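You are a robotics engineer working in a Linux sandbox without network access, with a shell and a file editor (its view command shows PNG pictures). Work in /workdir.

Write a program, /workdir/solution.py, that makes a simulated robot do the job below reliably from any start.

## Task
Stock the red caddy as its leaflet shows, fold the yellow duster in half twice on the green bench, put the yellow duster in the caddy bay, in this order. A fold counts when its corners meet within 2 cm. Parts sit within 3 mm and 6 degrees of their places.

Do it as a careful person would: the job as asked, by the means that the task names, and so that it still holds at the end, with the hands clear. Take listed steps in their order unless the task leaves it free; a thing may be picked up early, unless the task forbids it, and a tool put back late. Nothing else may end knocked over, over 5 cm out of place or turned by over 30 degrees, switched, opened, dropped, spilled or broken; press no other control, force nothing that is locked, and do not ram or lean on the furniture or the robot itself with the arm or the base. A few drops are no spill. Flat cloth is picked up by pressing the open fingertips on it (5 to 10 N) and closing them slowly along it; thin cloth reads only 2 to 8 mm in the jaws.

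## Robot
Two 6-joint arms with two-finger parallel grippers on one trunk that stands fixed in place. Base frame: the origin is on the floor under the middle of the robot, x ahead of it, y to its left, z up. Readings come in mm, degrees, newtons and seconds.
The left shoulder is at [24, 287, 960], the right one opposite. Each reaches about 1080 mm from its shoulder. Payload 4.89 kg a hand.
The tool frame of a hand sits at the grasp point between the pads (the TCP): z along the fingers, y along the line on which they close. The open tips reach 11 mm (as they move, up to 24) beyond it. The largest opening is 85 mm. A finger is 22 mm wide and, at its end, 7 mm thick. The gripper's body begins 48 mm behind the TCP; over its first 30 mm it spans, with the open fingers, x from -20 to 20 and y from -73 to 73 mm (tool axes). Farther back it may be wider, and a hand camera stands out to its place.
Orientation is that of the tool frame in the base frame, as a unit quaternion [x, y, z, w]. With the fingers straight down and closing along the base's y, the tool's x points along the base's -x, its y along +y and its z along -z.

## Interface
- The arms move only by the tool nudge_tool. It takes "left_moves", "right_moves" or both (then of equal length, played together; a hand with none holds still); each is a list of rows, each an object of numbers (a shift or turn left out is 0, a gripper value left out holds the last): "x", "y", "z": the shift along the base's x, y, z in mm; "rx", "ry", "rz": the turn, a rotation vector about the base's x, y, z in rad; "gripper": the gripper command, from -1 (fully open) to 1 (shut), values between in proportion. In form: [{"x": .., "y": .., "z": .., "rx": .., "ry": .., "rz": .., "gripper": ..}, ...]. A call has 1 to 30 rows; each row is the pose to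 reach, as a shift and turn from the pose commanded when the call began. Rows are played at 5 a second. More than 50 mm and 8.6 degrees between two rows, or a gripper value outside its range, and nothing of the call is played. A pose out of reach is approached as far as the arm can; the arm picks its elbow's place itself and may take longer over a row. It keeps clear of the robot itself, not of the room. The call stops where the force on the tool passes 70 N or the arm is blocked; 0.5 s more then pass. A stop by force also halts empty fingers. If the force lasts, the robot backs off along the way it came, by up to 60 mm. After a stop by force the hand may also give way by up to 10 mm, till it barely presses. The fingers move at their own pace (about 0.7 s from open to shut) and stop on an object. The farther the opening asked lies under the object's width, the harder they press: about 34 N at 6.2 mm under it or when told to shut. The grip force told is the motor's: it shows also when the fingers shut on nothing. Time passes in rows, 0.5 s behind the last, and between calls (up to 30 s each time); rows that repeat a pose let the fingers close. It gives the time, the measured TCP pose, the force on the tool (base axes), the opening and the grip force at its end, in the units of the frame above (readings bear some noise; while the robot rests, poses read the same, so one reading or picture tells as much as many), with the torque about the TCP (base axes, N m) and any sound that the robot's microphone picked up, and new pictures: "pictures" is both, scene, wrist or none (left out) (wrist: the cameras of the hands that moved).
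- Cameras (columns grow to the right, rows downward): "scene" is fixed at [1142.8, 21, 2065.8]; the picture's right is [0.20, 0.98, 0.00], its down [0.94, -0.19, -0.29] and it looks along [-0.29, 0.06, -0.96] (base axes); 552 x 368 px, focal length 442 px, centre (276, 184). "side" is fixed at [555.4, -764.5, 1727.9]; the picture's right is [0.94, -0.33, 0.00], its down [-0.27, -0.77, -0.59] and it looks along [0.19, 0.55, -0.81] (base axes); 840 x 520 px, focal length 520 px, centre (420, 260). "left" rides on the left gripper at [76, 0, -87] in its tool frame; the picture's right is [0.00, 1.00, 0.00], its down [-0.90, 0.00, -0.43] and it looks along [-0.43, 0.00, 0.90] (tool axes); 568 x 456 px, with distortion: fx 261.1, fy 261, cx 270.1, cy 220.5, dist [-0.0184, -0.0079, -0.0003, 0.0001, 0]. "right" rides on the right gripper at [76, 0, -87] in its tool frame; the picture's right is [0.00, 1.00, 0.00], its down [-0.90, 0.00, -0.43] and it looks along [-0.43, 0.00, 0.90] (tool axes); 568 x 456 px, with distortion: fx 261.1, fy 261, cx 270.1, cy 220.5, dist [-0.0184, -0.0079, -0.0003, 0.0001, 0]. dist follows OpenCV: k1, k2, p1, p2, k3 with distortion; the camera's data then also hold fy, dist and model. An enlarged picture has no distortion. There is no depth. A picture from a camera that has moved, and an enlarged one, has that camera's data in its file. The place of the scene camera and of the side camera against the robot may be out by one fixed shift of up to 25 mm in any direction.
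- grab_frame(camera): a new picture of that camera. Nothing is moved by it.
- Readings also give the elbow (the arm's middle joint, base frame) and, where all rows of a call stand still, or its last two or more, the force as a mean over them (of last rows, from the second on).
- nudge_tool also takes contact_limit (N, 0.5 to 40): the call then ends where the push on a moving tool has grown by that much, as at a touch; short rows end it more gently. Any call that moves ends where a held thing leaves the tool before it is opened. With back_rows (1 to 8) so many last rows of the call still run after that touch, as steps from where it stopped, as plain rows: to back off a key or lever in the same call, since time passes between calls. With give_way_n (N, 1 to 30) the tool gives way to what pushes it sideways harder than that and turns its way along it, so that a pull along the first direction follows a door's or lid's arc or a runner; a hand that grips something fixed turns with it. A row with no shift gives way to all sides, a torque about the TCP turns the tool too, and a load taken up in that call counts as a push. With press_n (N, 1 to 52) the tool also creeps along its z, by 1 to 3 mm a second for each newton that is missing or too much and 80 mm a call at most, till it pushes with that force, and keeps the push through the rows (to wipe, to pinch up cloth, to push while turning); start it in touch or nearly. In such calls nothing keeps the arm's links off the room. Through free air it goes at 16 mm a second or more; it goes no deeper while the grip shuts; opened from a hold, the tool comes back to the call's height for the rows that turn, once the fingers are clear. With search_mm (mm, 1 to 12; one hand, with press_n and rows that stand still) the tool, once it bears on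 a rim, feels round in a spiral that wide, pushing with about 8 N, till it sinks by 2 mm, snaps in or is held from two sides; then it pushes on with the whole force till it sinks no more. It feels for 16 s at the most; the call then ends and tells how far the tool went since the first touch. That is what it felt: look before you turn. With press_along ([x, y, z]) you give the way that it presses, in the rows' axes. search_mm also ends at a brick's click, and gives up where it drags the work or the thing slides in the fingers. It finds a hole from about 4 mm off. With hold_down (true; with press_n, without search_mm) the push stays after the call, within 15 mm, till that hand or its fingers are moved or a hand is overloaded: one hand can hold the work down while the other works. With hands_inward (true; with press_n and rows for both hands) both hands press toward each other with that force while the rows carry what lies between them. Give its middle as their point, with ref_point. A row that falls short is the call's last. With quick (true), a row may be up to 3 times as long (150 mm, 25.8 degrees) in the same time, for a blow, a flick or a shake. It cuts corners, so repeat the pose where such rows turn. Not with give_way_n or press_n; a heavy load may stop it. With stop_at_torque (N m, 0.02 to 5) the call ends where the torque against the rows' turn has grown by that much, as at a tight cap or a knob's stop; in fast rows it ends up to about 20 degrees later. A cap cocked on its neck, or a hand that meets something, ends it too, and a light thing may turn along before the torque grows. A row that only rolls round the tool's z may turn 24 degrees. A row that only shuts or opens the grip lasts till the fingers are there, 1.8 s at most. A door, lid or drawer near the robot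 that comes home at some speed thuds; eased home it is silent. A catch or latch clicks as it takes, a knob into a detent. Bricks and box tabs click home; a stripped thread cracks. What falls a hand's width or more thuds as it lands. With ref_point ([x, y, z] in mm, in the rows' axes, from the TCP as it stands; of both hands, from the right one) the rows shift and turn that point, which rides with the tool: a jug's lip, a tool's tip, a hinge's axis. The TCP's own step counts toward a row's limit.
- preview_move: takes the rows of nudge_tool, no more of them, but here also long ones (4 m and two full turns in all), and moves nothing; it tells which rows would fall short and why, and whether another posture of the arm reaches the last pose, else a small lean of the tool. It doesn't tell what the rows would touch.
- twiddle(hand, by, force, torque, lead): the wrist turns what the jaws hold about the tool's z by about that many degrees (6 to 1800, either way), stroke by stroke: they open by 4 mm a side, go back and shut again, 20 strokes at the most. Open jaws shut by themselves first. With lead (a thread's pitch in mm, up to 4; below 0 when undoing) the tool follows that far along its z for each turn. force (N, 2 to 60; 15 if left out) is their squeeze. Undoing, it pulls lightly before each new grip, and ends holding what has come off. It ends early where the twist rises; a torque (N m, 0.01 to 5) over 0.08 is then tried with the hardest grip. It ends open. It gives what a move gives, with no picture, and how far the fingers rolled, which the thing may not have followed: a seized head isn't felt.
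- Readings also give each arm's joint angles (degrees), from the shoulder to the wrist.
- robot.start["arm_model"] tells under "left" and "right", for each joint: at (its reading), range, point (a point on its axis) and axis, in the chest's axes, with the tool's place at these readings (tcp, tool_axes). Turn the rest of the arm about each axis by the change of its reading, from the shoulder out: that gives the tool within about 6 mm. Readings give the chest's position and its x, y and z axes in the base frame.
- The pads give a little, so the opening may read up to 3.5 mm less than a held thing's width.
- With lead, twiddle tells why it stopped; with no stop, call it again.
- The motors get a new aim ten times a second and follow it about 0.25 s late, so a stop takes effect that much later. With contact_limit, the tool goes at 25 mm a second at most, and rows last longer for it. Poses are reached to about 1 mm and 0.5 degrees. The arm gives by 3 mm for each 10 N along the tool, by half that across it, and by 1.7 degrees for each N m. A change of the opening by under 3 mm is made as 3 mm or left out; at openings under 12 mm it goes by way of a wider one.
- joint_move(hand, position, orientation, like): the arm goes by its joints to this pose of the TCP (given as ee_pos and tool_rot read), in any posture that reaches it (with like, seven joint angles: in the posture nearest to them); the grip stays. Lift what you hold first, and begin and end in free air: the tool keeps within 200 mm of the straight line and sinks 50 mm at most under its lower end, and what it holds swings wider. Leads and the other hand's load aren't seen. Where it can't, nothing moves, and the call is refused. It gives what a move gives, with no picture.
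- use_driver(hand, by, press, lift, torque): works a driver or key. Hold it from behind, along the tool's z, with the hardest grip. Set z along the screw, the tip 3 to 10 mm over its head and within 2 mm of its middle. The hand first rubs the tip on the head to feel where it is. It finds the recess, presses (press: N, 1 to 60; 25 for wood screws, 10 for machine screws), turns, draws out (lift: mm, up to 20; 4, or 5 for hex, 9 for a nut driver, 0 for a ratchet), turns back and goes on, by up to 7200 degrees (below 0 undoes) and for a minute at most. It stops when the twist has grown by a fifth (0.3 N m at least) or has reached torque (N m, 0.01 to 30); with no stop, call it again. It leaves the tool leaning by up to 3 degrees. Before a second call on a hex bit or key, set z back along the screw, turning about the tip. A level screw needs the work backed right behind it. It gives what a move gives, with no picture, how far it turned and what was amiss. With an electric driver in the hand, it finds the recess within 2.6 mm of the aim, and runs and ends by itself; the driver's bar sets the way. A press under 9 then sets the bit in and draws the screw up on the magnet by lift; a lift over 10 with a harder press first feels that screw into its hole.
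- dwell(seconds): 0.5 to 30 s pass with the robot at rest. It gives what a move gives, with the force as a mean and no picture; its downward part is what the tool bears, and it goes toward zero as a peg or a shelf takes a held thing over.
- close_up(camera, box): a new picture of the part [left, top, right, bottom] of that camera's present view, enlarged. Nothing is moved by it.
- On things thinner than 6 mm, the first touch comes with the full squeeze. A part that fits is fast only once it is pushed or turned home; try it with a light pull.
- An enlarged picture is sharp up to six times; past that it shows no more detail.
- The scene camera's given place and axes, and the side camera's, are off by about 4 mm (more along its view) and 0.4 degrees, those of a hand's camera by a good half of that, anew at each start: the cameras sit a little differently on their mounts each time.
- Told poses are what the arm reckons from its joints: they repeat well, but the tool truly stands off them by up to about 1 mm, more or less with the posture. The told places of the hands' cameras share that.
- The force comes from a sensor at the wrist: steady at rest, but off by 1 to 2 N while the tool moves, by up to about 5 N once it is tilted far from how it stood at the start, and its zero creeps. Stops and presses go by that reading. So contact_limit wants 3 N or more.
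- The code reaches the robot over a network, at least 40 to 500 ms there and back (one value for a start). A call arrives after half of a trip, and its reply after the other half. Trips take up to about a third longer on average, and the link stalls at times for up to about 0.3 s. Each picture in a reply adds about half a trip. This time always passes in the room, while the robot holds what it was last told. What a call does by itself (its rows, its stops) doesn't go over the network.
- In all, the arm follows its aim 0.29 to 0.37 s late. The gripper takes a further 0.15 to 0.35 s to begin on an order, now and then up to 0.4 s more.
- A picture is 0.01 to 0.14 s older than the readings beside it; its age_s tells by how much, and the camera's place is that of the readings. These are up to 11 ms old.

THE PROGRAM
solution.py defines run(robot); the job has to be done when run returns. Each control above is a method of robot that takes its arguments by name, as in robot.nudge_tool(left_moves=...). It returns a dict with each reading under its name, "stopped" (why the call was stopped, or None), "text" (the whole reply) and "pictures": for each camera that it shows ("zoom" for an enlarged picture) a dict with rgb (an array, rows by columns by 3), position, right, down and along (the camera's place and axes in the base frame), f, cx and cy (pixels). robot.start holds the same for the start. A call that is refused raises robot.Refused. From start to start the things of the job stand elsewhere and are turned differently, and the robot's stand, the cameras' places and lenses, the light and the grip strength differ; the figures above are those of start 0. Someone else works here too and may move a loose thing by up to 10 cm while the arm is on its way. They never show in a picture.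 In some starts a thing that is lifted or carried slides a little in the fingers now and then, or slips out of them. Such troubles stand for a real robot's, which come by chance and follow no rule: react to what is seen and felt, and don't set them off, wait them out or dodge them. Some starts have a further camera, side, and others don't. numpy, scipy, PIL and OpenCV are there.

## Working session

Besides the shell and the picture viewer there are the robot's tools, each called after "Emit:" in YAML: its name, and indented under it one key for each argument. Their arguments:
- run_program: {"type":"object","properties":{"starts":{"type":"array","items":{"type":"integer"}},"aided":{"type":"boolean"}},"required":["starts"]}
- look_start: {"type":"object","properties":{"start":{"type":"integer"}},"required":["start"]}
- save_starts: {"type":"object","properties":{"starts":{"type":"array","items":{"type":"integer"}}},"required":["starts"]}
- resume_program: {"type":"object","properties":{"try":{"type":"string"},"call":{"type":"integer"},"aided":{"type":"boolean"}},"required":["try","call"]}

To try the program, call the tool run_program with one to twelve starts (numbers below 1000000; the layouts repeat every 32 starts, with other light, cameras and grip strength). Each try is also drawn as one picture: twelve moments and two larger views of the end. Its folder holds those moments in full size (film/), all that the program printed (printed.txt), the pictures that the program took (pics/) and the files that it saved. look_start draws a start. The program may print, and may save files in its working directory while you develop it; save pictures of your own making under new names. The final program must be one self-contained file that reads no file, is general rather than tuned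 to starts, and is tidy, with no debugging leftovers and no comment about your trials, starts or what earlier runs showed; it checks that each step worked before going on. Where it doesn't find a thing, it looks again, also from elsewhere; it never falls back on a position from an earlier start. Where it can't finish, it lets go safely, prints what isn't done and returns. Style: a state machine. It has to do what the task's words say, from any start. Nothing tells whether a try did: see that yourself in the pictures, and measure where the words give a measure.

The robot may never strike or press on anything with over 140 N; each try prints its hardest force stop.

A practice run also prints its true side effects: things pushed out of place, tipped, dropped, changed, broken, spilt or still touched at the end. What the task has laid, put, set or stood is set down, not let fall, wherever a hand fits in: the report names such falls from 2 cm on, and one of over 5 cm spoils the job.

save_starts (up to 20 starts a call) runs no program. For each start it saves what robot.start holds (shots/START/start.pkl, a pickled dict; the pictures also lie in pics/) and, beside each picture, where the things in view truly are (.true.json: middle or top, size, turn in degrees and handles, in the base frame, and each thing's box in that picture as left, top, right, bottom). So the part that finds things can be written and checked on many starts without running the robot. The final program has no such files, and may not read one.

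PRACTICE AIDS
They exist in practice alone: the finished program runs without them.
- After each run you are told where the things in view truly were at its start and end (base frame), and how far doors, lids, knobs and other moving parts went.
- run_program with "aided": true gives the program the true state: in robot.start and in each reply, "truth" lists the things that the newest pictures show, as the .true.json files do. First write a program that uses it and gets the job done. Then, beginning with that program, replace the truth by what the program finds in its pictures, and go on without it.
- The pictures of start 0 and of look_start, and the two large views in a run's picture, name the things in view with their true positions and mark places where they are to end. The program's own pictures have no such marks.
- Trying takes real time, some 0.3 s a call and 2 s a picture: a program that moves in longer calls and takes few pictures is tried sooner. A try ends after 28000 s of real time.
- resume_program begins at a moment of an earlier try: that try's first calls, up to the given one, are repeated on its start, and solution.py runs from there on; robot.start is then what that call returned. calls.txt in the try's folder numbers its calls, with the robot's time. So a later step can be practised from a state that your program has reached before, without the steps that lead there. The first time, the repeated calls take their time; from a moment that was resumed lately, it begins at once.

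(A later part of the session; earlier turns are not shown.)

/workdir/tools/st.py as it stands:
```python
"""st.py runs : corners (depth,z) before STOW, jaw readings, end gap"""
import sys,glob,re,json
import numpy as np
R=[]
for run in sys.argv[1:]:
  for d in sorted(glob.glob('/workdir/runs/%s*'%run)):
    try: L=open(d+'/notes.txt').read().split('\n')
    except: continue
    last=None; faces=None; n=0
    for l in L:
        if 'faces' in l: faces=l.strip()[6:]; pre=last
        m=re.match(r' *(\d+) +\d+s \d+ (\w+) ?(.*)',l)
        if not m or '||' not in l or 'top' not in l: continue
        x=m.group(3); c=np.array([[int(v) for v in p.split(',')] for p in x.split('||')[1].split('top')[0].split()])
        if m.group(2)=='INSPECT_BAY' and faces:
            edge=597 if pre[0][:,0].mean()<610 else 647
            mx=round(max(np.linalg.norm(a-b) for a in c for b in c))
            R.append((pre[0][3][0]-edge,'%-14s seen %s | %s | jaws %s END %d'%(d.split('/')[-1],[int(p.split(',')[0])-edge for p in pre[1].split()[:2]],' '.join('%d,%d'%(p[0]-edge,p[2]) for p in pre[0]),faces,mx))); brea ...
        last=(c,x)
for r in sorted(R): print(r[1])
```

Emit:
run_program:
  starts: [128,129,130,131,132,133,134,135,136,137,138,139]
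  aided: true

```text
start 128: the program ran to its end; ended at 544 s after 207 calls; force stops 0; side effects: none; picture: runs/071_start128/film.png
truly, at the start (base frame, mm): oil dropper middle [701.0, -442.0, 791.0], turned 124.0 degrees; thread locker middle [804.0, -12.0, 775.0], turned -23.0 degrees; grease pot middle [663.0, -286.0, 767.0], turned -109.0 degrees; sealant stick middle [640.0, -454.0, 777.0], turned 31.0 degrees; leak tester middle [668.0, -77.0, 787.0], turned -7.0 degrees; graphite puffer middle [640.0, -187.0, 778.0], turned 154.0 degrees; yellow duster middle [830.0, 210.0, 742.0], its own corners [[649.0, 292.0, 741.0], [727.0, 45.0, 741.0], [1013.0, 111.0, 741.0], [927.0, 394.0, 741.0]], 94% lying open; green bench top [946.0, 60.0, 740.0], turned -90.0 degrees; caddy bay top [823.0, -240.0, 744.0], turned -90.0 degrees
truly, at the end (base frame, mm): oil dropper middle [964.0, -116.0, 795.0], turned -11.0 degrees; thread locker middle [965.0, -161.0, 779.0], turned 25.0 degrees; grease pot middle [964.0, -210.0, 771.0], turned 123.0 degrees; sealant stick middle [964.0, -263.0, 781.0], turned 33.0 degrees; leak tester middle [964.0, -313.0, 791.0], turned -143.0 degrees; graphite puffer middle [964.0, -365.0, 782.0], turned 50.0 degrees; yellow duster middle [811.0, -243.0, 747.0], its own corners [[737.0, -172.0, 747.0], [742.0, -169.0, 750.0], [742.0, -175.0, 753.0], [739.0, -173.0, 745.0]], 27% lying open; green bench top [946.0, 60.0, 740.0], turned -90.0 degrees; caddy bay top [823.0, -240.0, 744.0], turned -90.0 degrees
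CARRY: stopped in row 19 (right hand): the held thing left the tool; the commanded pose is now the measured one
The job is done.

start 129: the program ran to its end; ended at 486 s after 205 calls; force stops 0; side effects: none; picture: runs/071_start129/film.png
truly, at the start (base frame, mm): oil dropper middle [651.0, -362.0, 791.0], turned 179.0 degrees; thread locker middle [700.0, -503.0, 775.0], turned -95.0 degrees; grease pot middle [637.0, -296.0, 767.0], turned 36.0 degrees; sealant stick middle [646.0, -193.0, 777.0], turned -109.0 degrees; leak tester middle [667.0, -126.0, 787.0], turned -121.0 degrees; graphite puffer middle [781.0, -60.0, 778.0], turned 75.0 degrees; yellow duster middle [806.0, 171.0, 742.0], its own corners [[628.0, 260.0, 741.0], [697.0, 11.0, 741.0], [986.0, 66.0, 741.0], [909.0, 352.0, 741.0]], 94% lying open; green bench top [946.0, 10.0, 740.0], turned -90.0 degrees; caddy bay top [824.0, -290.0, 744.0], turned -90.0 degrees
truly, at the end (base frame, mm): oil dropper middle [965.0, -166.0, 795.0], turned 67.0 degrees; thread locker middle [965.0, -211.0, 779.0], turned -174.0 degrees; grease pot middle [964.0, -261.0, 771.0], turned -40.0 degrees; sealant stick middle [965.0, -312.0, 781.0], turned -52.0 degrees; leak tester middle [964.0, -363.0, 791.0], turned 102.0 degrees; graphite puffer middle [964.0, -415.0, 782.0], turned 115.0 degrees; yellow duster middle [815.0, -247.0, 748.0], its own corners [[747.0, -175.0, 746.0], [742.0, -176.0, 750.0], [744.0, -177.0, 752.0], [746.0, -176.0, 745.0]], 27% lying open; green bench top [946.0, 10.0, 740.0], turned -90.0 degrees; caddy bay top [824.0, -290.0, 744.0], turned -90.0 degrees
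The job is done.

start 130: the program ran to its end; ended at 621 s after 216 calls; force stops 0; side effects: none; picture: runs/071_start130/film.png
truly, at the start (base frame, mm): oil dropper middle [720.0, -308.0, 791.0], turned -61.0 degrees; thread locker middle [712.0, -116.0, 775.0], turned -91.0 degrees; grease pot middle [700.0, -196.0, 767.0], turned 133.0 degrees; sealant stick middle [733.0, -505.0, 777.0], turned 154.0 degrees; leak tester middle [870.0, -1.0, 787.0], turned -119.0 degrees; graphite puffer middle [718.0, -51.0, 778.0], turned 112.0 degrees; yellow duster middle [850.0, 214.0, 742.0], its own corners [[687.0, 328.0, 741.0], [719.0, 71.0, 741.0], [1013.0, 84.0, 741.0], [978.0, 378.0, 741.0]], 94% lying open; green bench top [996.0, 60.0, 740.0], turned -90.0 degrees; caddy bay top [873.0, -240.0, 744.0], turned -90.0 degrees
truly, at the end (base frame, mm): oil dropper middle [1016.0, -117.0, 795.0], turned 147.0 degrees; thread locker middle [1015.0, -161.0, 779.0], turned 173.0 degrees; grease pot middle [1015.0, -211.0, 771.0], turned -5.0 degrees; sealant stick middle [1014.0, -263.0, 781.0], turned 57.0 degrees; leak tester middle [1015.0, -313.0, 791.0], turned -96.0 degrees; graphite puffer middle [1015.0, -366.0, 782.0], turned -16.0 degrees; yellow duster middle [864.0, -197.0, 748.0], its own corners [[794.0, -127.0, 747.0], [794.0, -124.0, 752.0], [793.0, -127.0, 754.0], [794.0, -128.0, 745.0]], 27% lying open; green bench top [996.0, 60.0, 740.0], turned -90.0 degrees; caddy bay top [873.0, -240.0, 744.0], turned -90.0 degrees
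CARRY: stopped in row 7 (right hand): the held thing left the tool; the commanded pose is now the measured one
The job is done.

start 131: the program ran to its end; ended at 485 s after 196 calls; force stops 0; side effects: none; picture: runs/071_start131/film.png
truly, at the start (base frame, mm): oil dropper middle [745.0, -437.0, 791.0], turned 178.0 degrees; thread locker middle [623.0, -202.0, 775.0], turned 165.0 degrees; grease pot middle [823.0, -419.0, 767.0], turned 32.0 degrees; sealant stick middle [644.0, -258.0, 777.0], turned -150.0 degrees; leak tester middle [686.0, 4.0, 787.0], turned -146.0 degrees; graphite puffer middle [644.0, -84.0, 778.0], turned 92.0 degrees; yellow duster middle [808.0, 284.0, 742.0], its own corners [[701.0, 452.0, 741.0], [632.0, 202.0, 741.0], [908.0, 101.0, 741.0], [990.0, 386.0, 741.0]], 94% lying open; green bench top [946.0, 110.0, 740.0], turned -90.0 degrees; caddy bay top [823.0, -190.0, 744.0], turned -90.0 degrees
truly, at the end (base frame, mm): oil dropper middle [964.0, -66.0, 795.0], turned 50.0 degrees; thread locker middle [964.0, -111.0, 779.0], turned 21.0 degrees; grease pot middle [964.0, -160.0, 771.0], turned -80.0 degrees; sealant stick middle [964.0, -212.0, 781.0], turned 113.0 degrees; leak tester middle [964.0, -262.0, 791.0], turned 70.0 degrees; graphite puffer middle [964.0, -315.0, 782.0], turned -28.0 degrees; yellow duster middle [813.0, -191.0, 748.0], its own corners [[742.0, -122.0, 746.0], [745.0, -117.0, 751.0], [743.0, -122.0, 753.0], [741.0, -123.0, 745.0]], 27% lying open; green bench top [946.0, 110.0, 740.0], turned -90.0 degrees; caddy bay top [823.0, -190.0, 744.0], turned -90.0 degrees
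The job is done.

start 132: the program ran to its end; ended at 567 s after 224 calls; force stops 0; side effects: none; picture: runs/071_start132/film.png
truly, at the start (base frame, mm): oil dropper middle [673.0, -289.0, 791.0], turned 71.0 degrees; thread locker middle [796.0, -369.0, 775.0], turned -170.0 degrees; grease pot middle [704.0, -138.0, 767.0], turned -17.0 degrees; sealant stick middle [854.0, 1.0, 777.0], turned 85.0 degrees; leak tester middle [703.0, 3.0, 787.0], turned -143.0 degrees; graphite puffer middle [725.0, -66.0, 778.0], turned 83.0 degrees; yellow duster middle [851.0, 280.0, 742.0], its own corners [[742.0, 446.0, 741.0], [676.0, 196.0, 741.0], [954.0, 98.0, 741.0], [1031.0, 384.0, 741.0]], 94% lying open; green bench top [996.0, 110.0, 740.0], turned -90.0 degrees; caddy bay top [873.0, -190.0, 744.0], turned -90.0 degrees; red caddy middle [906.0, -190.0, 753.0], turned -90.0 degrees
truly, at the end (base frame, mm): oil dropper middle [1014.0, -67.0, 795.0], turned -73.0 degrees; thread locker middle [1015.0, -111.0, 779.0], turned -115.0 degrees; grease pot middle [1015.0, -160.0, 771.0], turned -117.0 degrees; sealant stick middle [1014.0, -213.0, 781.0], turned 117.0 degrees; leak tester middle [1014.0, -263.0, 791.0], turned 137.0 degrees; graphite puffer middle [1014.0, -314.0, 782.0], turned -35.0 degrees; yellow duster middle [861.0, -191.0, 748.0], its own corners [[785.0, -124.0, 746.0], [790.0, -118.0, 751.0], [789.0, -125.0, 752.0], [789.0, -123.0, 745.0]], 27% lying open; green bench top [996.0, 110.0, 740.0], turned -90.0 degrees; caddy bay top [873.0, -190.0, 744.0], turned -90.0 degrees
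CARRY: stopped in row 9 (right hand): the held thing left the tool; the commanded pose is now the measured one
The job is done.

start 133: the program ran to its end; ended at 538 s after 196 calls; force stops 0; side effects: none; picture: runs/071_start133/film.png
truly, at the start (base frame, mm): oil dropper middle [749.0, -392.0, 791.0], turned -178.0 degrees; thread locker middle [720.0, 49.0, 775.0], turned 45.0 degrees; grease pot middle [648.0, -108.0, 767.0], turned 66.0 degrees; sealant stick middle [665.0, -302.0, 777.0], turned 109.0 degrees; leak tester middle [657.0, 36.0, 787.0], turned -143.0 degrees; graphite puffer middle [830.0, 49.0, 778.0], turned 88.0 degrees; yellow duster middle [832.0, 316.0, 742.0], its own corners [[655.0, 407.0, 741.0], [721.0, 157.0, 741.0], [1011.0, 209.0, 741.0], [937.0, 495.0, 741.0]], 94% lying open; green bench top [946.0, 160.0, 740.0], turned -90.0 degrees; caddy bay top [823.0, -140.0, 744.0], turned -90.0 degrees; red caddy middle [856.0, -140.0, 753.0], turned -90.0 degrees
truly, at the end (base frame, mm): oil dropper middle [966.0, -16.0, 795.0], turned 47.0 degrees; thread locker middle [964.0, -61.0, 779.0], turned -34.0 degrees; grease pot middle [965.0, -111.0, 771.0], turned -75.0 degrees; sealant stick middle [964.0, -163.0, 781.0], turned 13.0 degrees; leak tester middle [964.0, -212.0, 791.0], turned 73.0 degrees; graphite puffer middle [964.0, -266.0, 782.0], turned 120.0 degrees; yellow duster middle [813.0, -142.0, 748.0], its own corners [[742.0, -73.0, 747.0], [741.0, -68.0, 751.0], [739.0, -76.0, 753.0], [742.0, -74.0, 745.0]], 27% lying open; green bench top [946.0, 160.0, 740.0], turned -90.0 degrees; caddy bay top [824.0, -140.0, 744.0], turned -90.0 degrees
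The job is done.

start 134: the program ran to its end; ended at 784 s after 282 calls; force stops 0; side effects: none; picture: runs/071_start134/film.png
truly, at the start (base frame, mm): oil dropper middle [774.0, -410.0, 791.0], turned 138.0 degrees; thread locker middle [624.0, -311.0, 775.0], turned -6.0 degrees; grease pot middle [644.0, -390.0, 767.0], turned -153.0 degrees; sealant stick middle [649.0, -188.0, 777.0], turned -80.0 degrees; leak tester middle [663.0, -128.0, 787.0], turned -118.0 degrees; graphite puffer middle [645.0, -11.0, 778.0], turned 109.0 degrees; yellow duster middle [830.0, 257.0, 742.0], its own corners [[687.0, 395.0, 741.0], [678.0, 136.0, 741.0], [970.0, 103.0, 741.0], [983.0, 398.0, 741.0]], 94% lying open; green bench top [946.0, 110.0, 740.0], turned -90.0 degrees; caddy bay top [823.0, -190.0, 744.0], turned -90.0 degrees
truly, at the end (base frame, mm): oil dropper middle [964.0, -67.0, 795.0], turned 42.0 degrees; thread locker middle [965.0, -111.0, 779.0], turned -98.0 degrees; grease pot middle [966.0, -161.0, 771.0], turned -39.0 degrees; sealant stick middle [965.0, -213.0, 781.0], turned -32.0 degrees; leak tester middle [965.0, -263.0, 791.0], turned 106.0 degrees; graphite puffer middle [965.0, -315.0, 782.0], turned -18.0 degrees; yellow duster middle [813.0, -195.0, 748.0], its own corners [[745.0, -125.0, 747.0], [746.0, -118.0, 751.0], [744.0, -123.0, 753.0], [743.0, -126.0, 745.0]], 28% lying open; green bench top [946.0, 110.0, 740.0], turned -90.0 degrees; caddy bay top [823.0, -190.0, 744.0], turned -90.0 degrees
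CARRY: stopped in row 25 (right hand): the held thing left the tool; the commanded pose is now the measured one
CARRY: stopped in row 23 (right hand): the held thing left the tool; the commanded pose is now the measured one
CARRY: stopped in row 13 (right hand): the held thing left the tool; the commanded pose is now the measured one
The job is done.

start 135: the program ran to its end; ended at 477 s after 195 calls; force stops 0; side effects: none; picture: runs/071_start135/film.png
truly, at the start (base frame, mm): oil dropper middle [682.0, -394.0, 791.0], turned 53.0 degrees; thread locker middle [803.0, -399.0, 775.0], turned -12.0 degrees; grease pot middle [644.0, -156.0, 767.0], turned -156.0 degrees; sealant stick middle [668.0, -246.0, 777.0], turned -62.0 degrees; leak tester middle [710.0, 5.0, 787.0], turned -36.0 degrees; graphite puffer middle [632.0, -39.0, 778.0], turned 117.0 degrees; yellow duster middle [828.0, 277.0, 742.0], its own corners [[671.0, 399.0, 741.0], [690.0, 141.0, 741.0], [984.0, 139.0, 741.0], [964.0, 435.0, 741.0]], 94% lying open; green bench top [946.0, 110.0, 740.0], turned -90.0 degrees; caddy bay top [824.0, -190.0, 744.0], turned -90.0 degrees; red caddy middle [856.0, -190.0, 753.0], turned -90.0 degrees
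truly, at the end (base frame, mm): oil dropper middle [964.0, -67.0, 795.0], turned -83.0 degrees; thread locker middle [965.0, -111.0, 779.0], turned -110.0 degrees; grease pot middle [966.0, -160.0, 771.0], turned 61.0 degrees; sealant stick middle [965.0, -212.0, 781.0], turned -158.0 degrees; leak tester middle [964.0, -263.0, 791.0], turned -156.0 degrees; graphite puffer middle [965.0, -315.0, 782.0], turned -11.0 degrees; yellow duster middle [813.0, -192.0, 747.0], its own corners [[733.0, -127.0, 746.0], [743.0, -118.0, 750.0], [742.0, -127.0, 754.0], [735.0, -127.0, 745.0]], 28% lying open; green bench top [946.0, 110.0, 740.0], turned -90.0 degrees; caddy bay top [824.0, -190.0, 744.0], turned -90.0 degrees
The job is done.

start 136: the program ran to its end; ended at 534 s after 197 calls; force stops 0; side effects: none; picture: runs/071_start136/film.png
truly, at the start (base frame, mm): oil dropper middle [656.0, -161.0, 791.0], turned 121.0 degrees; thread locker middle [698.0, -36.0, 775.0], turned 41.0 degrees; grease pot middle [687.0, -467.0, 767.0], turned -90.0 degrees; sealant stick middle [767.0, -35.0, 777.0], turned 159.0 degrees; leak tester middle [640.0, -67.0, 787.0], turned -16.0 degrees; graphite puffer middle [661.0, -322.0, 778.0], turned 147.0 degrees; yellow duster middle [822.0, 217.0, 742.0], its own corners [[636.0, 288.0, 741.0], [729.0, 46.0, 741.0], [1011.0, 130.0, 741.0], [907.0, 407.0, 741.0]], 94% lying open; green bench top [946.0, 60.0, 740.0], turned -90.0 degrees; caddy bay top [823.0, -240.0, 744.0], turned -90.0 degrees; red caddy middle [856.0, -240.0, 753.0], turned -90.0 degrees
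truly, at the end (base frame, mm): oil dropper middle [965.0, -117.0, 795.0], turned -39.0 degrees; thread locker middle [965.0, -161.0, 779.0], turned -62.0 degrees; grease pot middle [965.0, -211.0, 771.0], turned 158.0 degrees; sealant stick middle [965.0, -263.0, 781.0], turned -153.0 degrees; leak tester middle [965.0, -313.0, 791.0], turned -152.0 degrees; graphite puffer middle [965.0, -366.0, 782.0], turned 51.0 degrees; yellow duster middle [812.0, -242.0, 747.0], its own corners [[740.0, -171.0, 750.0], [741.0, -173.0, 751.0], [742.0, -174.0, 753.0], [739.0, -173.0, 746.0]], 26% lying open; green bench top [946.0, 60.0, 740.0], turned -90.0 degrees; caddy bay top [823.0, -240.0, 744.0], turned -90.0 degrees
The job is done.

start 137: the program ran to its end; ended at 534 s after 221 calls; force stops 0; side effects: none; picture: runs/071_start137/film.png
truly, at the start (base frame, mm): oil dropper middle [663.0, -163.0, 791.0], turned -117.0 degrees; thread locker middle [701.0, 5.0, 775.0], turned -47.0 degrees; grease pot middle [683.0, -392.0, 767.0], turned 40.0 degrees; sealant stick middle [630.0, -218.0, 777.0], turned 84.0 degrees; leak tester middle [667.0, -97.0, 787.0], turned -88.0 degrees; graphite puffer middle [864.0, 41.0, 778.0], turned -63.0 degrees; yellow duster middle [856.0, 213.0, 742.0], its own corners [[704.0, 341.0, 741.0], [713.0, 82.0, 741.0], [1007.0, 69.0, 741.0], [998.0, 365.0, 741.0]], 93% lying open; green bench top [946.0, 110.0, 740.0], turned -90.0 degrees; caddy bay top [823.0, -190.0, 744.0], turned -90.0 degrees; red caddy middle [856.0, -190.0, 753.0], turned -90.0 degrees
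truly, at the end (base frame, mm): oil dropper middle [965.0, -66.0, 795.0], turned -125.0 degrees; thread locker middle [964.0, -110.0, 779.0], turned -151.0 degrees; grease pot middle [965.0, -160.0, 771.0], turned -75.0 degrees; sealant stick middle [964.0, -212.0, 781.0], turned -19.0 degrees; leak tester middle [965.0, -262.0, 791.0], turned 136.0 degrees; graphite puffer middle [965.0, -315.0, 782.0], turned -25.0 degrees; yellow duster middle [812.0, -192.0, 748.0], its own corners [[738.0, -126.0, 747.0], [741.0, -119.0, 750.0], [742.0, -124.0, 752.0], [737.0, -128.0, 745.0]], 27% lying open; green bench top [946.0, 110.0, 740.0], turned -90.0 degrees; caddy bay top [823.0, -190.0, 744.0], turned -90.0 degrees
CARRY: stopped in row 11 (right hand): the held thing left the tool; the commanded pose is now the measured one
The job is done.

start 138: the program ran to its end; ended at 492 s after 190 calls; force stops 0; side effects: none; picture: runs/071_start138/film.png
truly, at the start (base frame, mm): oil dropper middle [650.0, -168.0, 791.0], turned -102.0 degrees; thread locker middle [719.0, 102.0, 775.0], turned 103.0 degrees; grease pot middle [650.0, -72.0, 767.0], turned -100.0 degrees; sealant stick middle [773.0, -341.0, 777.0], turned -165.0 degrees; leak tester middle [641.0, 123.0, 787.0], turned -80.0 degrees; graphite puffer middle [811.0, 146.0, 778.0], turned 82.0 degrees; yellow duster middle [804.0, 351.0, 742.0], its own corners [[620.0, 426.0, 741.0], [708.0, 182.0, 741.0], [992.0, 260.0, 741.0], [893.0, 539.0, 741.0]], 94% lying open; green bench top [946.0, 210.0, 740.0], turned -90.0 degrees; caddy bay top [823.0, -90.0, 744.0], turned -90.0 degrees; red caddy middle [856.0, -90.0, 753.0], turned -90.0 degrees
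truly, at the end (base frame, mm): oil dropper middle [966.0, 33.0, 795.0], turned 106.0 degrees; thread locker middle [965.0, -12.0, 779.0], turned 103.0 degrees; grease pot middle [965.0, -61.0, 771.0], turned 116.0 degrees; sealant stick middle [965.0, -113.0, 781.0], turned 107.0 degrees; leak tester middle [965.0, -163.0, 791.0], turned -72.0 degrees; graphite puffer middle [964.0, -216.0, 782.0], turned 106.0 degrees; yellow duster middle [812.0, -93.0, 748.0], its own corners [[742.0, -24.0, 747.0], [740.0, -20.0, 750.0], [739.0, -25.0, 753.0], [742.0, -25.0, 745.0]], 27% lying open; green bench top [946.0, 210.0, 740.0], turned -90.0 degrees; caddy bay top [823.0, -90.0, 744.0], turned -90.0 degrees
The job is done.

start 139: the program ran to its end; ended at 678 s after 238 calls; force stops 0; side effects: none; picture: runs/071_start139/film.png
truly, at the start (base frame, mm): oil dropper middle [605.0, -408.0, 791.0], turned -19.0 degrees; thread locker middle [670.0, -238.0, 775.0], turned 4.0 degrees; grease pot middle [655.0, -124.0, 767.0], turned -74.0 degrees; sealant stick middle [821.0, -413.0, 777.0], turned -82.0 degrees; leak tester middle [856.0, 55.0, 787.0], turned -13.0 degrees; graphite puffer middle [638.0, -3.0, 778.0], turned 104.0 degrees; yellow duster middle [805.0, 256.0, 742.0], its own corners [[627.0, 345.0, 741.0], [696.0, 95.0, 741.0], [985.0, 151.0, 741.0], [908.0, 437.0, 741.0]], 94% lying open; green bench top [946.0, 110.0, 740.0], turned -90.0 degrees; caddy bay top [823.0, -190.0, 744.0], turned -90.0 degrees; red caddy middle [856.0, -190.0, 753.0], turned -90.0 degrees
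truly, at the end (base frame, mm): oil dropper middle [964.0, -67.0, 795.0], turned -147.0 degrees; thread locker middle [965.0, -110.0, 779.0], turned -109.0 degrees; grease pot middle [964.0, -160.0, 771.0], turned 147.0 degrees; sealant stick middle [964.0, -212.0, 781.0], turned -155.0 degrees; leak tester middle [965.0, -261.0, 791.0], turned 76.0 degrees; graphite puffer middle [965.0, -315.0, 782.0], turned -25.0 degrees; yellow duster middle [814.0, -191.0, 748.0], its own corners [[740.0, -124.0, 747.0], [744.0, -119.0, 750.0], [744.0, -120.0, 752.0], [740.0, -126.0, 745.0]], 27% lying open; green bench top [946.0, 110.0, 740.0], turned -90.0 degrees; caddy bay top [824.0, -190.0, 744.0], turned -90.0 degrees
CARRY: stopped in row 29 (right hand): the held thing left the tool; the commanded pose is now the measured one
The job is done.
```

```bash
cd /workdir; python3 tools/st.py 071; grep -H '!!' runs/071_*/notes.txt | cut -c1-200; grep -h 'press ' runs/071_*/notes.txt | sort | uniq -c | sort -rn | head -50
```

```text
071_start135   seen [-15, -14] | -20,-8 -15,5 -17,9 -17,-7 | jaws [5.5, 4.4] END 14
071_start136   seen [-13, -15] | -15,-1 -15,10 -15,11 -16,-6 | jaws [4.4, 7.2] END 8
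071_start128   seen [-14, -18] | -16,-3 -14,8 -16,10 -14,-4 | jaws [4.4, 5.5] END 9
071_start132   seen [-16, -17] | -18,-4 -17,6 -18,8 -14,-4 | jaws [4.3, 5.1] END 9
071_start137   seen [-13, -15] | -16,-2 -14,7 -15,9 -14,-3 | jaws [4.8, 4.8] END 11
071_start139   seen [-13, -14] | -16,-2 -14,7 -15,9 -14,-4 | jaws [4.4, 6.4] END 10
071_start131   seen [-13, -16] | -14,0 -12,7 -14,10 -13,-2 | jaws [5.2, 5.2] END 9
071_start134   seen [-15, -17] | -13,1 -14,6 -16,8 -13,-1 | jaws [4.0, 4.8] END 10
071_start138   seen [-14, -14] | -14,0 -16,7 -16,9 -13,-2 | jaws [3.9, 4.7] END 9
071_start130   seen [-14, -16] | -13,1 -15,7 -15,9 -12,0 | jaws [4.4, 5.3] END 9
071_start133   seen [-15, -18] | -16,0 -17,6 -19,9 -12,-1 | jaws [5.0, 5.0] END 9
071_start129   seen [-10, -13] | -8,2 -14,6 -12,7 -7,1 | jaws [6.4, 6.4] END 7
runs/071_start128/notes.txt:  !! Setback stopped in row 19 (right hand): the held thing left the tool; the commanded pose is now the measured one
runs/071_start130/notes.txt:  !! Setback stopped in row 7 (right hand): the held thing left the tool; the commanded pose is now the measured one
runs/071_start132/notes.txt:  !! Setback stopped in row 9 (right hand): the held thing left the tool; the commanded pose is now the measured one
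runs/071_start134/notes.txt:  !! Setback stopped in row 25 (right hand): the held thing left the tool; the commanded pose is now the measured one
runs/071_start134/notes.txt:  !! Setback stopped in row 23 (right hand): the held thing left the tool; the commanded pose is now the measured one
runs/071_start134/notes.txt:  !! Setback stopped in row 13 (right hand): the held thing left the tool; the commanded pose is now the measured one
runs/071_start137/notes.txt:  !! Setback stopped in row 11 (right hand): the held thing left the tool; the commanded pose is now the measured one
runs/071_start139/notes.txt:  !! Setback stopped in row 29 (right hand): the held thing left the tool; the commanded pose is now the measured one
      5     press 10N/2
      5     press 10N/1
      4     press 9N/3
      4     press 9N/2
      4     press 8N/3
      3     press 10N/3
      2     press 9N/1
      2     press 4N/1 5N/1
      1     press 8N/2
      1     press 8N/1
      1     press 7N/3
      1     press 6N/2
      1     press 5N/1 9N/1
      1     press 5N/1 6N/2
      1     press 5N/1 6N/1
      1     press 4N/2 5N/1
      1     press 4N/1 5N/2
      1     press 4N/1 5N/1 ; 7N/1 7N/1
      1     press 4N/1 2N/1 ; 6N/1 8N/1
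      1     press 3N/1 3N/2 ; 7N/1 7N/1
      1     press 2N/8 ; 7N/3
      1     press 2N/7 ; 8N/2
      1     press 2N/7 1N/6 ; 7N/2 6N/2
      1     press 1N/9 ; 7N/4
      1     press 1N/3 6N/1 ; 7N/1 8N/1
      1     press 11N/3
      1     press 11N/1
```

View /workdir/runs/071_start134/film.png

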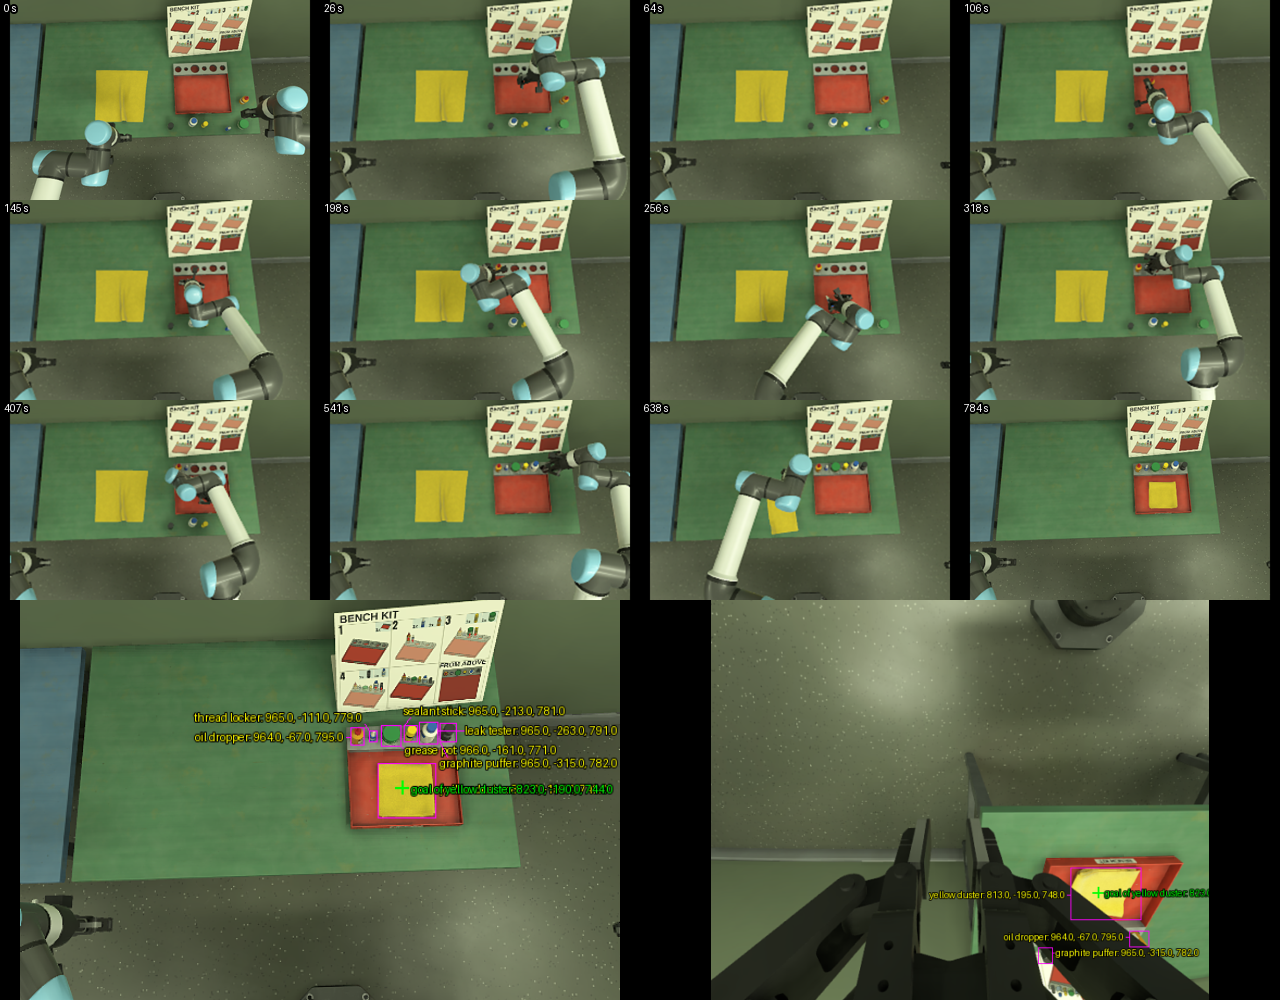

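Emit:
run_program:
  starts: [140,141,142,143,144,145,146,179,148,149,150,151]
  aided: true

```text
start 140: the program ran to its end; ended at 730 s after 273 calls; force stops 0; side effects: none; picture: runs/072_start140/film.png
truly, at the start (base frame, mm): oil dropper middle [723.0, -447.0, 791.0], turned 35.0 degrees; thread locker middle [789.0, -9.0, 775.0], turned -115.0 degrees; grease pot middle [666.0, -167.0, 767.0], turned 101.0 degrees; sealant stick middle [668.0, -265.0, 777.0], turned 166.0 degrees; leak tester middle [809.0, 53.0, 787.0], turned 88.0 degrees; graphite puffer middle [659.0, -91.0, 778.0], turned 161.0 degrees; yellow duster middle [810.0, 206.0, 742.0], its own corners [[652.0, 326.0, 741.0], [673.0, 69.0, 741.0], [966.0, 69.0, 741.0], [945.0, 364.0, 741.0]], 93% lying open; green bench top [946.0, 110.0, 740.0], turned -90.0 degrees; caddy bay top [823.0, -190.0, 744.0], turned -90.0 degrees; red caddy middle [856.0, -190.0, 753.0], turned -90.0 degrees
truly, at the end (base frame, mm): oil dropper middle [964.0, -66.0, 795.0], turned -93.0 degrees; thread locker middle [964.0, -111.0, 779.0], turned 106.0 degrees; grease pot middle [964.0, -159.0, 771.0], turned -110.0 degrees; sealant stick middle [965.0, -213.0, 781.0], turned 70.0 degrees; leak tester middle [965.0, -262.0, 791.0], turned 104.0 degrees; graphite puffer middle [964.0, -315.0, 782.0], turned 101.0 degrees; yellow duster middle [817.0, -192.0, 748.0], its own corners [[746.0, -122.0, 747.0], [747.0, -120.0, 752.0], [746.0, -125.0, 754.0], [747.0, -122.0, 745.0]], 26% lying open; green bench top [946.0, 110.0, 740.0], turned -90.0 degrees; caddy bay top [823.0, -190.0, 744.0], turned -90.0 degrees
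CARRY: stopped in row 15 (right hand): the held thing left the tool; the commanded pose is now the measured one
CARRY: stopped in row 12 (right hand): the held thing left the tool; the commanded pose is now the measured one
LOWER: the graphite puffer did not go down to its place
The job is done.

start 141: the program ran to its end; ended at 521 s after 199 calls; force stops 0; side effects: none; picture: runs/072_start141/film.png
truly, at the start (base frame, mm): oil dropper middle [657.0, -283.0, 791.0], turned -70.0 degrees; thread locker middle [637.0, 39.0, 775.0], turned 67.0 degrees; grease pot middle [649.0, -44.0, 767.0], turned -12.0 degrees; sealant stick middle [734.0, -420.0, 777.0], turned -27.0 degrees; leak tester middle [727.0, 25.0, 787.0], turned 44.0 degrees; graphite puffer middle [621.0, 144.0, 778.0], turned -22.0 degrees; yellow duster middle [802.0, 275.0, 742.0], its own corners [[630.0, 374.0, 741.0], [684.0, 121.0, 741.0], [975.0, 160.0, 741.0], [916.0, 449.0, 741.0]], 94% lying open; green bench top [946.0, 110.0, 740.0], turned -90.0 degrees; caddy bay top [823.0, -190.0, 744.0], turned -90.0 degrees; red caddy middle [856.0, -190.0, 753.0], turned -90.0 degrees
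truly, at the end (base frame, mm): oil dropper middle [965.0, -67.0, 795.0], turned 106.0 degrees; thread locker middle [964.0, -111.0, 779.0], turned -53.0 degrees; grease pot middle [965.0, -161.0, 771.0], turned -156.0 degrees; sealant stick middle [965.0, -213.0, 781.0], turned -114.0 degrees; leak tester middle [965.0, -262.0, 791.0], turned 60.0 degrees; graphite puffer middle [965.0, -316.0, 782.0], turned 2.0 degrees; yellow duster middle [811.0, -191.0, 748.0], its own corners [[736.0, -122.0, 747.0], [744.0, -117.0, 750.0], [745.0, -120.0, 752.0], [739.0, -123.0, 745.0]], 27% lying open; green bench top [946.0, 110.0, 740.0], turned -90.0 degrees; caddy bay top [823.0, -190.0, 744.0], turned -90.0 degrees
The job is done.

start 142: the program ran to its end; ended at 512 s after 192 calls; force stops 0; side effects: none; picture: runs/072_start142/film.png
truly, at the start (base frame, mm): oil dropper middle [674.0, -344.0, 791.0], turned 83.0 degrees; thread locker middle [741.0, -107.0, 775.0], turned 18.0 degrees; grease pot middle [651.0, -148.0, 767.0], turned -54.0 degrees; sealant stick middle [650.0, -474.0, 777.0], turned 10.0 degrees; leak tester middle [644.0, -62.0, 787.0], turned 3.0 degrees; graphite puffer middle [658.0, -238.0, 778.0], turned -10.0 degrees; yellow duster middle [802.0, 143.0, 742.0], its own corners [[636.0, 252.0, 741.0], [675.0, -4.0, 741.0], [968.0, 18.0, 741.0], [926.0, 310.0, 741.0]], 94% lying open; green bench top [946.0, 10.0, 740.0], turned -90.0 degrees; caddy bay top [823.0, -290.0, 744.0], turned -90.0 degrees; red caddy middle [856.0, -290.0, 753.0], turned -90.0 degrees
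truly, at the end (base frame, mm): oil dropper middle [965.0, -166.0, 795.0], turned -101.0 degrees; thread locker middle [965.0, -211.0, 779.0], turned -78.0 degrees; grease pot middle [965.0, -261.0, 771.0], turned -134.0 degrees; sealant stick middle [965.0, -311.0, 781.0], turned 146.0 degrees; leak tester middle [964.0, -363.0, 791.0], turned -138.0 degrees; graphite puffer middle [965.0, -416.0, 782.0], turned -121.0 degrees; yellow duster middle [811.0, -246.0, 747.0], its own corners [[738.0, -176.0, 746.0], [742.0, -174.0, 751.0], [741.0, -179.0, 753.0], [740.0, -176.0, 745.0]], 27% lying open; green bench top [946.0, 10.0, 740.0], turned -90.0 degrees; caddy bay top [823.0, -290.0, 744.0], turned -90.0 degrees
The job is done.

start 143: the program ran to its end; ended at 490 s after 196 calls; force stops 0; side effects: none; picture: runs/072_start143/film.png
truly, at the start (base frame, mm): oil dropper middle [788.0, -295.0, 791.0], turned -60.0 degrees; thread locker middle [680.0, -20.0, 775.0], turned 92.0 degrees; grease pot middle [658.0, -105.0, 767.0], turned -87.0 degrees; sealant stick middle [648.0, -222.0, 777.0], turned 81.0 degrees; leak tester middle [798.0, 153.0, 787.0], turned -89.0 degrees; graphite puffer middle [658.0, -291.0, 778.0], turned 92.0 degrees; yellow duster middle [818.0, 354.0, 742.0], its own corners [[657.0, 470.0, 741.0], [685.0, 213.0, 741.0], [979.0, 221.0, 741.0], [949.0, 516.0, 741.0]], 93% lying open; green bench top [946.0, 210.0, 740.0], turned -90.0 degrees; caddy bay top [823.0, -90.0, 744.0], turned -90.0 degrees
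truly, at the end (base frame, mm): oil dropper middle [965.0, 33.0, 795.0], turned 156.0 degrees; thread locker middle [965.0, -11.0, 779.0], turned -12.0 degrees; grease pot middle [965.0, -60.0, 771.0], turned 129.0 degrees; sealant stick middle [965.0, -113.0, 781.0], turned -23.0 degrees; leak tester middle [965.0, -163.0, 791.0], turned -81.0 degrees; graphite puffer middle [965.0, -216.0, 782.0], turned -11.0 degrees; yellow duster middle [811.0, -90.0, 748.0], its own corners [[741.0, -19.0, 747.0], [740.0, -20.0, 752.0], [739.0, -21.0, 753.0], [741.0, -20.0, 745.0]], 27% lying open; green bench top [946.0, 210.0, 740.0], turned -90.0 degrees; caddy bay top [823.0, -90.0, 744.0], turned -90.0 degrees
The job is done.

start 144: the program ran to its end; ended at 472 s after 198 calls; force stops 0; side effects: none; picture: runs/072_start144/film.png
truly, at the start (base frame, mm): oil dropper middle [689.0, -380.0, 791.0], turned 33.0 degrees; thread locker middle [646.0, -37.0, 775.0], turned 175.0 degrees; grease pot middle [661.0, -140.0, 767.0], turned -97.0 degrees; sealant stick middle [677.0, -275.0, 777.0], turned -100.0 degrees; leak tester middle [663.0, 86.0, 787.0], turned -172.0 degrees; graphite puffer middle [733.0, 65.0, 778.0], turned 60.0 degrees; yellow duster middle [798.0, 338.0, 742.0], its own corners [[618.0, 421.0, 741.0], [694.0, 174.0, 741.0], [981.0, 238.0, 741.0], [896.0, 522.0, 741.0]], 94% lying open; green bench top [946.0, 160.0, 740.0], turned -90.0 degrees; caddy bay top [823.0, -140.0, 744.0], turned -90.0 degrees; red caddy middle [856.0, -140.0, 753.0], turned -90.0 degrees
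truly, at the end (base frame, mm): oil dropper middle [965.0, -17.0, 795.0], turned -103.0 degrees; thread locker middle [965.0, -61.0, 779.0], turned 46.0 degrees; grease pot middle [965.0, -111.0, 771.0], turned 119.0 degrees; sealant stick middle [965.0, -163.0, 781.0], turned 163.0 degrees; leak tester middle [965.0, -213.0, 791.0], turned -164.0 degrees; graphite puffer middle [965.0, -266.0, 782.0], turned 92.0 degrees; yellow duster middle [811.0, -140.0, 747.0], its own corners [[738.0, -70.0, 747.0], [742.0, -67.0, 751.0], [740.0, -73.0, 754.0], [740.0, -70.0, 745.0]], 27% lying open; green bench top [946.0, 160.0, 740.0], turned -90.0 degrees; caddy bay top [823.0, -140.0, 744.0], turned -90.0 degrees
The job is done.

start 145: the program ran to its end; ended at 537 s after 192 calls; force stops 0; side effects: none; picture: runs/072_start145/film.png
truly, at the start (base frame, mm): oil dropper middle [659.0, -267.0, 791.0], turned -29.0 degrees; thread locker middle [608.0, -193.0, 775.0], turned -134.0 degrees; grease pot middle [644.0, -132.0, 767.0], turned -1.0 degrees; sealant stick middle [655.0, -336.0, 777.0], turned -49.0 degrees; leak tester middle [630.0, 60.0, 787.0], turned -11.0 degrees; graphite puffer middle [741.0, 56.0, 778.0], turned -137.0 degrees; yellow duster middle [770.0, 298.0, 742.0], its own corners [[616.0, 424.0, 741.0], [628.0, 166.0, 741.0], [922.0, 156.0, 741.0], [911.0, 451.0, 741.0]], 94% lying open; green bench top [946.0, 160.0, 740.0], turned -90.0 degrees; caddy bay top [823.0, -140.0, 744.0], turned -90.0 degrees; red caddy middle [856.0, -140.0, 753.0], turned -90.0 degrees
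truly, at the end (base frame, mm): oil dropper middle [964.0, -17.0, 795.0], turned 171.0 degrees; thread locker middle [965.0, -61.0, 779.0], turned 90.0 degrees; grease pot middle [965.0, -111.0, 771.0], turned -144.0 degrees; sealant stick middle [965.0, -163.0, 781.0], turned -137.0 degrees; leak tester middle [965.0, -213.0, 791.0], turned -163.0 degrees; graphite puffer middle [965.0, -266.0, 782.0], turned -105.0 degrees; yellow duster middle [811.0, -143.0, 749.0], its own corners [[737.0, -76.0, 746.0], [743.0, -69.0, 750.0], [741.0, -75.0, 752.0], [741.0, -75.0, 745.0]], 26% lying open; green bench top [946.0, 160.0, 740.0], turned -90.0 degrees; caddy bay top [823.0, -140.0, 744.0], turned -90.0 degrees
The job is done.

start 146: the program ran to its end; ended at 513 s after 195 calls; force stops 0; side effects: none; picture: runs/072_start146/film.png
truly, at the start (base frame, mm): oil dropper middle [715.0, -417.0, 791.0], turned 84.0 degrees; thread locker middle [648.0, -13.0, 775.0], turned 138.0 degrees; grease pot middle [652.0, -202.0, 767.0], turned -77.0 degrees; sealant stick middle [779.0, -423.0, 777.0], turned 77.0 degrees; leak tester middle [816.0, 29.0, 787.0], turned -138.0 degrees; graphite puffer middle [636.0, -76.0, 778.0], turned -99.0 degrees; yellow duster middle [812.0, 276.0, 742.0], its own corners [[653.0, 395.0, 741.0], [676.0, 137.0, 741.0], [971.0, 141.0, 741.0], [946.0, 436.0, 741.0]], 94% lying open; green bench top [946.0, 110.0, 740.0], turned -90.0 degrees; caddy bay top [823.0, -190.0, 744.0], turned -90.0 degrees; red caddy middle [856.0, -190.0, 753.0], turned -90.0 degrees
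truly, at the end (base frame, mm): oil dropper middle [965.0, -67.0, 795.0], turned -52.0 degrees; thread locker middle [965.0, -112.0, 779.0], turned 10.0 degrees; grease pot middle [964.0, -161.0, 771.0], turned 148.0 degrees; sealant stick middle [966.0, -213.0, 781.0], turned -11.0 degrees; leak tester middle [966.0, -262.0, 791.0], turned -122.0 degrees; graphite puffer middle [966.0, -316.0, 782.0], turned 140.0 degrees; yellow duster middle [814.0, -194.0, 748.0], its own corners [[744.0, -124.0, 747.0], [745.0, -119.0, 751.0], [742.0, -124.0, 753.0], [744.0, -125.0, 745.0]], 27% lying open; green bench top [946.0, 110.0, 740.0], turned -90.0 degrees; caddy bay top [823.0, -190.0, 744.0], turned -90.0 degrees
The job is done.

start 179: the program ran to its end; ended at 449 s after 187 calls; force stops 0; side effects: none; picture: runs/072_start179/film.png
truly, at the start (base frame, mm): oil dropper middle [697.0, -193.0, 791.0], turned -112.0 degrees; thread locker middle [747.0, 105.0, 775.0], turned 57.0 degrees; grease pot middle [734.0, -391.0, 767.0], turned 100.0 degrees; sealant stick middle [698.0, -127.0, 777.0], turned 109.0 degrees; leak tester middle [857.0, 99.0, 787.0], turned 91.0 degrees; graphite puffer middle [727.0, -79.0, 778.0], turned 12.0 degrees; yellow duster middle [884.0, 300.0, 742.0], its own corners [[702.0, 380.0, 741.0], [783.0, 134.0, 741.0], [1069.0, 204.0, 741.0], [978.0, 486.0, 741.0]], 94% lying open; green bench top [996.0, 160.0, 740.0], turned -90.0 degrees; caddy bay top [873.0, -140.0, 744.0], turned -90.0 degrees; red caddy middle [906.0, -140.0, 753.0], turned -90.0 degrees
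truly, at the end (base frame, mm): oil dropper middle [1015.0, -17.0, 795.0], turned 119.0 degrees; thread locker middle [1015.0, -61.0, 779.0], turned 73.0 degrees; grease pot middle [1016.0, -110.0, 771.0], turned -21.0 degrees; sealant stick middle [1015.0, -164.0, 781.0], turned 145.0 degrees; leak tester middle [1015.0, -213.0, 791.0], turned 112.0 degrees; graphite puffer middle [1015.0, -266.0, 782.0], turned -108.0 degrees; yellow duster middle [863.0, -142.0, 748.0], its own corners [[790.0, -74.0, 747.0], [795.0, -67.0, 751.0], [794.0, -72.0, 752.0], [791.0, -75.0, 745.0]], 27% lying open; green bench top [996.0, 160.0, 740.0], turned -90.0 degrees; caddy bay top [873.0, -140.0, 744.0], turned -90.0 degrees
The job is done.

start 148: the program ran to its end; ended at 601 s after 232 calls; force stops 0; side effects: none; picture: runs/072_start148/film.png
truly, at the start (base frame, mm): oil dropper middle [678.0, -381.0, 791.0], turned 172.0 degrees; thread locker middle [740.0, -344.0, 775.0], turned -6.0 degrees; grease pot middle [653.0, -138.0, 767.0], turned -108.0 degrees; sealant stick middle [647.0, -225.0, 777.0], turned 154.0 degrees; leak tester middle [760.0, 67.0, 787.0], turned -20.0 degrees; graphite puffer middle [681.0, 4.0, 778.0], turned -5.0 degrees; yellow duster middle [859.0, 298.0, 742.0], its own corners [[696.0, 412.0, 741.0], [728.0, 155.0, 741.0], [1022.0, 168.0, 741.0], [988.0, 461.0, 741.0]], 94% lying open; green bench top [946.0, 160.0, 740.0], turned -90.0 degrees; caddy bay top [823.0, -140.0, 744.0], turned -90.0 degrees; red caddy middle [856.0, -140.0, 753.0], turned -90.0 degrees
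truly, at the end (base frame, mm): oil dropper middle [964.0, -17.0, 795.0], turned 141.0 degrees; thread locker middle [964.0, -61.0, 779.0], turned -102.0 degrees; grease pot middle [965.0, -110.0, 771.0], turned 108.0 degrees; sealant stick middle [964.0, -163.0, 781.0], turned 50.0 degrees; leak tester middle [964.0, -212.0, 791.0], turned -4.0 degrees; graphite puffer middle [965.0, -265.0, 782.0], turned -134.0 degrees; yellow duster middle [815.0, -144.0, 750.0], its own corners [[749.0, -74.0, 746.0], [750.0, -68.0, 749.0], [748.0, -73.0, 750.0], [747.0, -75.0, 745.0]], 26% lying open; green bench top [946.0, 160.0, 740.0], turned -90.0 degrees; caddy bay top [823.0, -140.0, 744.0], turned -90.0 degrees
CARRY: stopped in row 7 (right hand): the held thing left the tool; the commanded pose is now the measured one
CARRY: stopped in row 18 (right hand): the held thing left the tool; the commanded pose is now the measured one
The job is done.

start 149: the program ran to its end; ended at 527 s after 199 calls; force stops 0; side effects: none; picture: runs/072_start149/film.png
truly, at the start (base frame, mm): oil dropper middle [721.0, -518.0, 791.0], turned -170.0 degrees; thread locker middle [801.0, -98.0, 775.0], turned 139.0 degrees; grease pot middle [649.0, -299.0, 767.0], turned -77.0 degrees; sealant stick middle [788.0, -497.0, 777.0], turned -49.0 degrees; leak tester middle [683.0, -60.0, 787.0], turned 50.0 degrees; graphite puffer middle [644.0, -124.0, 778.0], turned 97.0 degrees; yellow duster middle [839.0, 143.0, 742.0], its own corners [[699.0, 284.0, 741.0], [685.0, 26.0, 741.0], [976.0, -13.0, 741.0], [994.0, 282.0, 741.0]], 93% lying open; green bench top [946.0, 10.0, 740.0], turned -90.0 degrees; caddy bay top [824.0, -290.0, 744.0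], turned -90.0 degrees; red caddy middle [856.0, -290.0, 753.0], turned -90.0 degrees
truly, at the end (base frame, mm): oil dropper middle [964.0, -167.0, 795.0], turned 6.0 degrees; thread locker middle [965.0, -211.0, 779.0], turned -174.0 degrees; grease pot middle [965.0, -261.0, 771.0], turned 155.0 degrees; sealant stick middle [965.0, -313.0, 781.0], turned -130.0 degrees; leak tester middle [966.0, -363.0, 791.0], turned -85.0 degrees; graphite puffer middle [964.0, -416.0, 782.0], turned -23.0 degrees; yellow duster middle [812.0, -247.0, 748.0], its own corners [[745.0, -174.0, 747.0], [741.0, -176.0, 751.0], [740.0, -177.0, 752.0], [745.0, -175.0, 745.0]], 27% lying open; green bench top [946.0, 10.0, 740.0], turned -90.0 degrees; caddy bay top [823.0, -291.0, 744.0], turned -90.0 degrees
The job is done.

start 150: the program ran to its end; ended at 512 s after 195 calls; force stops 0; side effects: none; picture: runs/072_start150/film.png
truly, at the start (base frame, mm): oil dropper middle [717.0, -338.0, 791.0], turned 61.0 degrees; thread locker middle [768.0, 7.0, 775.0], turned -81.0 degrees; grease pot middle [682.0, -171.0, 767.0], turned 178.0 degrees; sealant stick middle [715.0, -236.0, 777.0], turned -5.0 degrees; leak tester middle [823.0, 41.0, 787.0], turned -82.0 degrees; graphite puffer middle [662.0, -38.0, 778.0], turned 28.0 degrees; yellow duster middle [852.0, 242.0, 742.0], its own corners [[751.0, 413.0, 741.0], [674.0, 166.0, 741.0], [947.0, 56.0, 741.0], [1037.0, 338.0, 741.0]], 94% lying open; green bench top [996.0, 110.0, 740.0], turned -90.0 degrees; caddy bay top [873.0, -190.0, 744.0], turned -90.0 degrees
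truly, at the end (base frame, mm): oil dropper middle [1015.0, -67.0, 795.0], turned -75.0 degrees; thread locker middle [1016.0, -111.0, 779.0], turned -57.0 degrees; grease pot middle [1015.0, -161.0, 771.0], turned 90.0 degrees; sealant stick middle [1014.0, -212.0, 781.0], turned -116.0 degrees; leak tester middle [1014.0, -263.0, 791.0], turned -65.0 degrees; graphite puffer middle [1014.0, -316.0, 782.0], turned -107.0 degrees; yellow duster middle [862.0, -179.0, 748.0], its own corners [[788.0, -113.0, 746.0], [794.0, -104.0, 749.0], [792.0, -109.0, 751.0], [790.0, -112.0, 745.0]], 27% lying open; green bench top [996.0, 110.0, 740.0], turned -90.0 degrees; caddy bay top [873.0, -190.0, 744.0], turned -90.0 degrees
The job is done.

start 151: the program ran to its end; ended at 498 s after 195 calls; force stops 0; side effects: none; picture: runs/072_start151/film.png
truly, at the start (base frame, mm): oil dropper middle [650.0, -415.0, 791.0], turned -112.0 degrees; thread locker middle [639.0, -153.0, 775.0], turned -26.0 degrees; grease pot middle [749.0, -468.0, 767.0], turned 96.0 degrees; sealant stick middle [618.0, 36.0, 777.0], turned -19.0 degrees; leak tester middle [668.0, -84.0, 787.0], turned -83.0 degrees; graphite puffer middle [636.0, -317.0, 778.0], turned 119.0 degrees; yellow duster middle [788.0, 217.0, 742.0], its own corners [[647.0, 357.0, 741.0], [634.0, 98.0, 741.0], [926.0, 61.0, 741.0], [943.0, 356.0, 741.0]], 94% lying open; green bench top [946.0, 60.0, 740.0], turned -90.0 degrees; caddy bay top [823.0, -240.0, 744.0], turned -90.0 degrees; red caddy middle [856.0, -240.0, 753.0], turned -90.0 degrees
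truly, at the end (base frame, mm): oil dropper middle [964.0, -117.0, 795.0], turned 112.0 degrees; thread locker middle [965.0, -161.0, 779.0], turned 29.0 degrees; grease pot middle [965.0, -210.0, 771.0], turned -16.0 degrees; sealant stick middle [965.0, -262.0, 781.0], turned 68.0 degrees; leak tester middle [965.0, -313.0, 791.0], turned 141.0 degrees; graphite puffer middle [964.0, -366.0, 782.0], turned 22.0 degrees; yellow duster middle [814.0, -244.0, 749.0], its own corners [[743.0, -176.0, 747.0], [747.0, -169.0, 749.0], [746.0, -173.0, 751.0], [744.0, -176.0, 745.0]], 27% lying open; green bench top [946.0, 60.0, 740.0], turned -90.0 degrees; caddy bay top [823.0, -240.0, 744.0], turned -90.0 degrees
The job is done.
```

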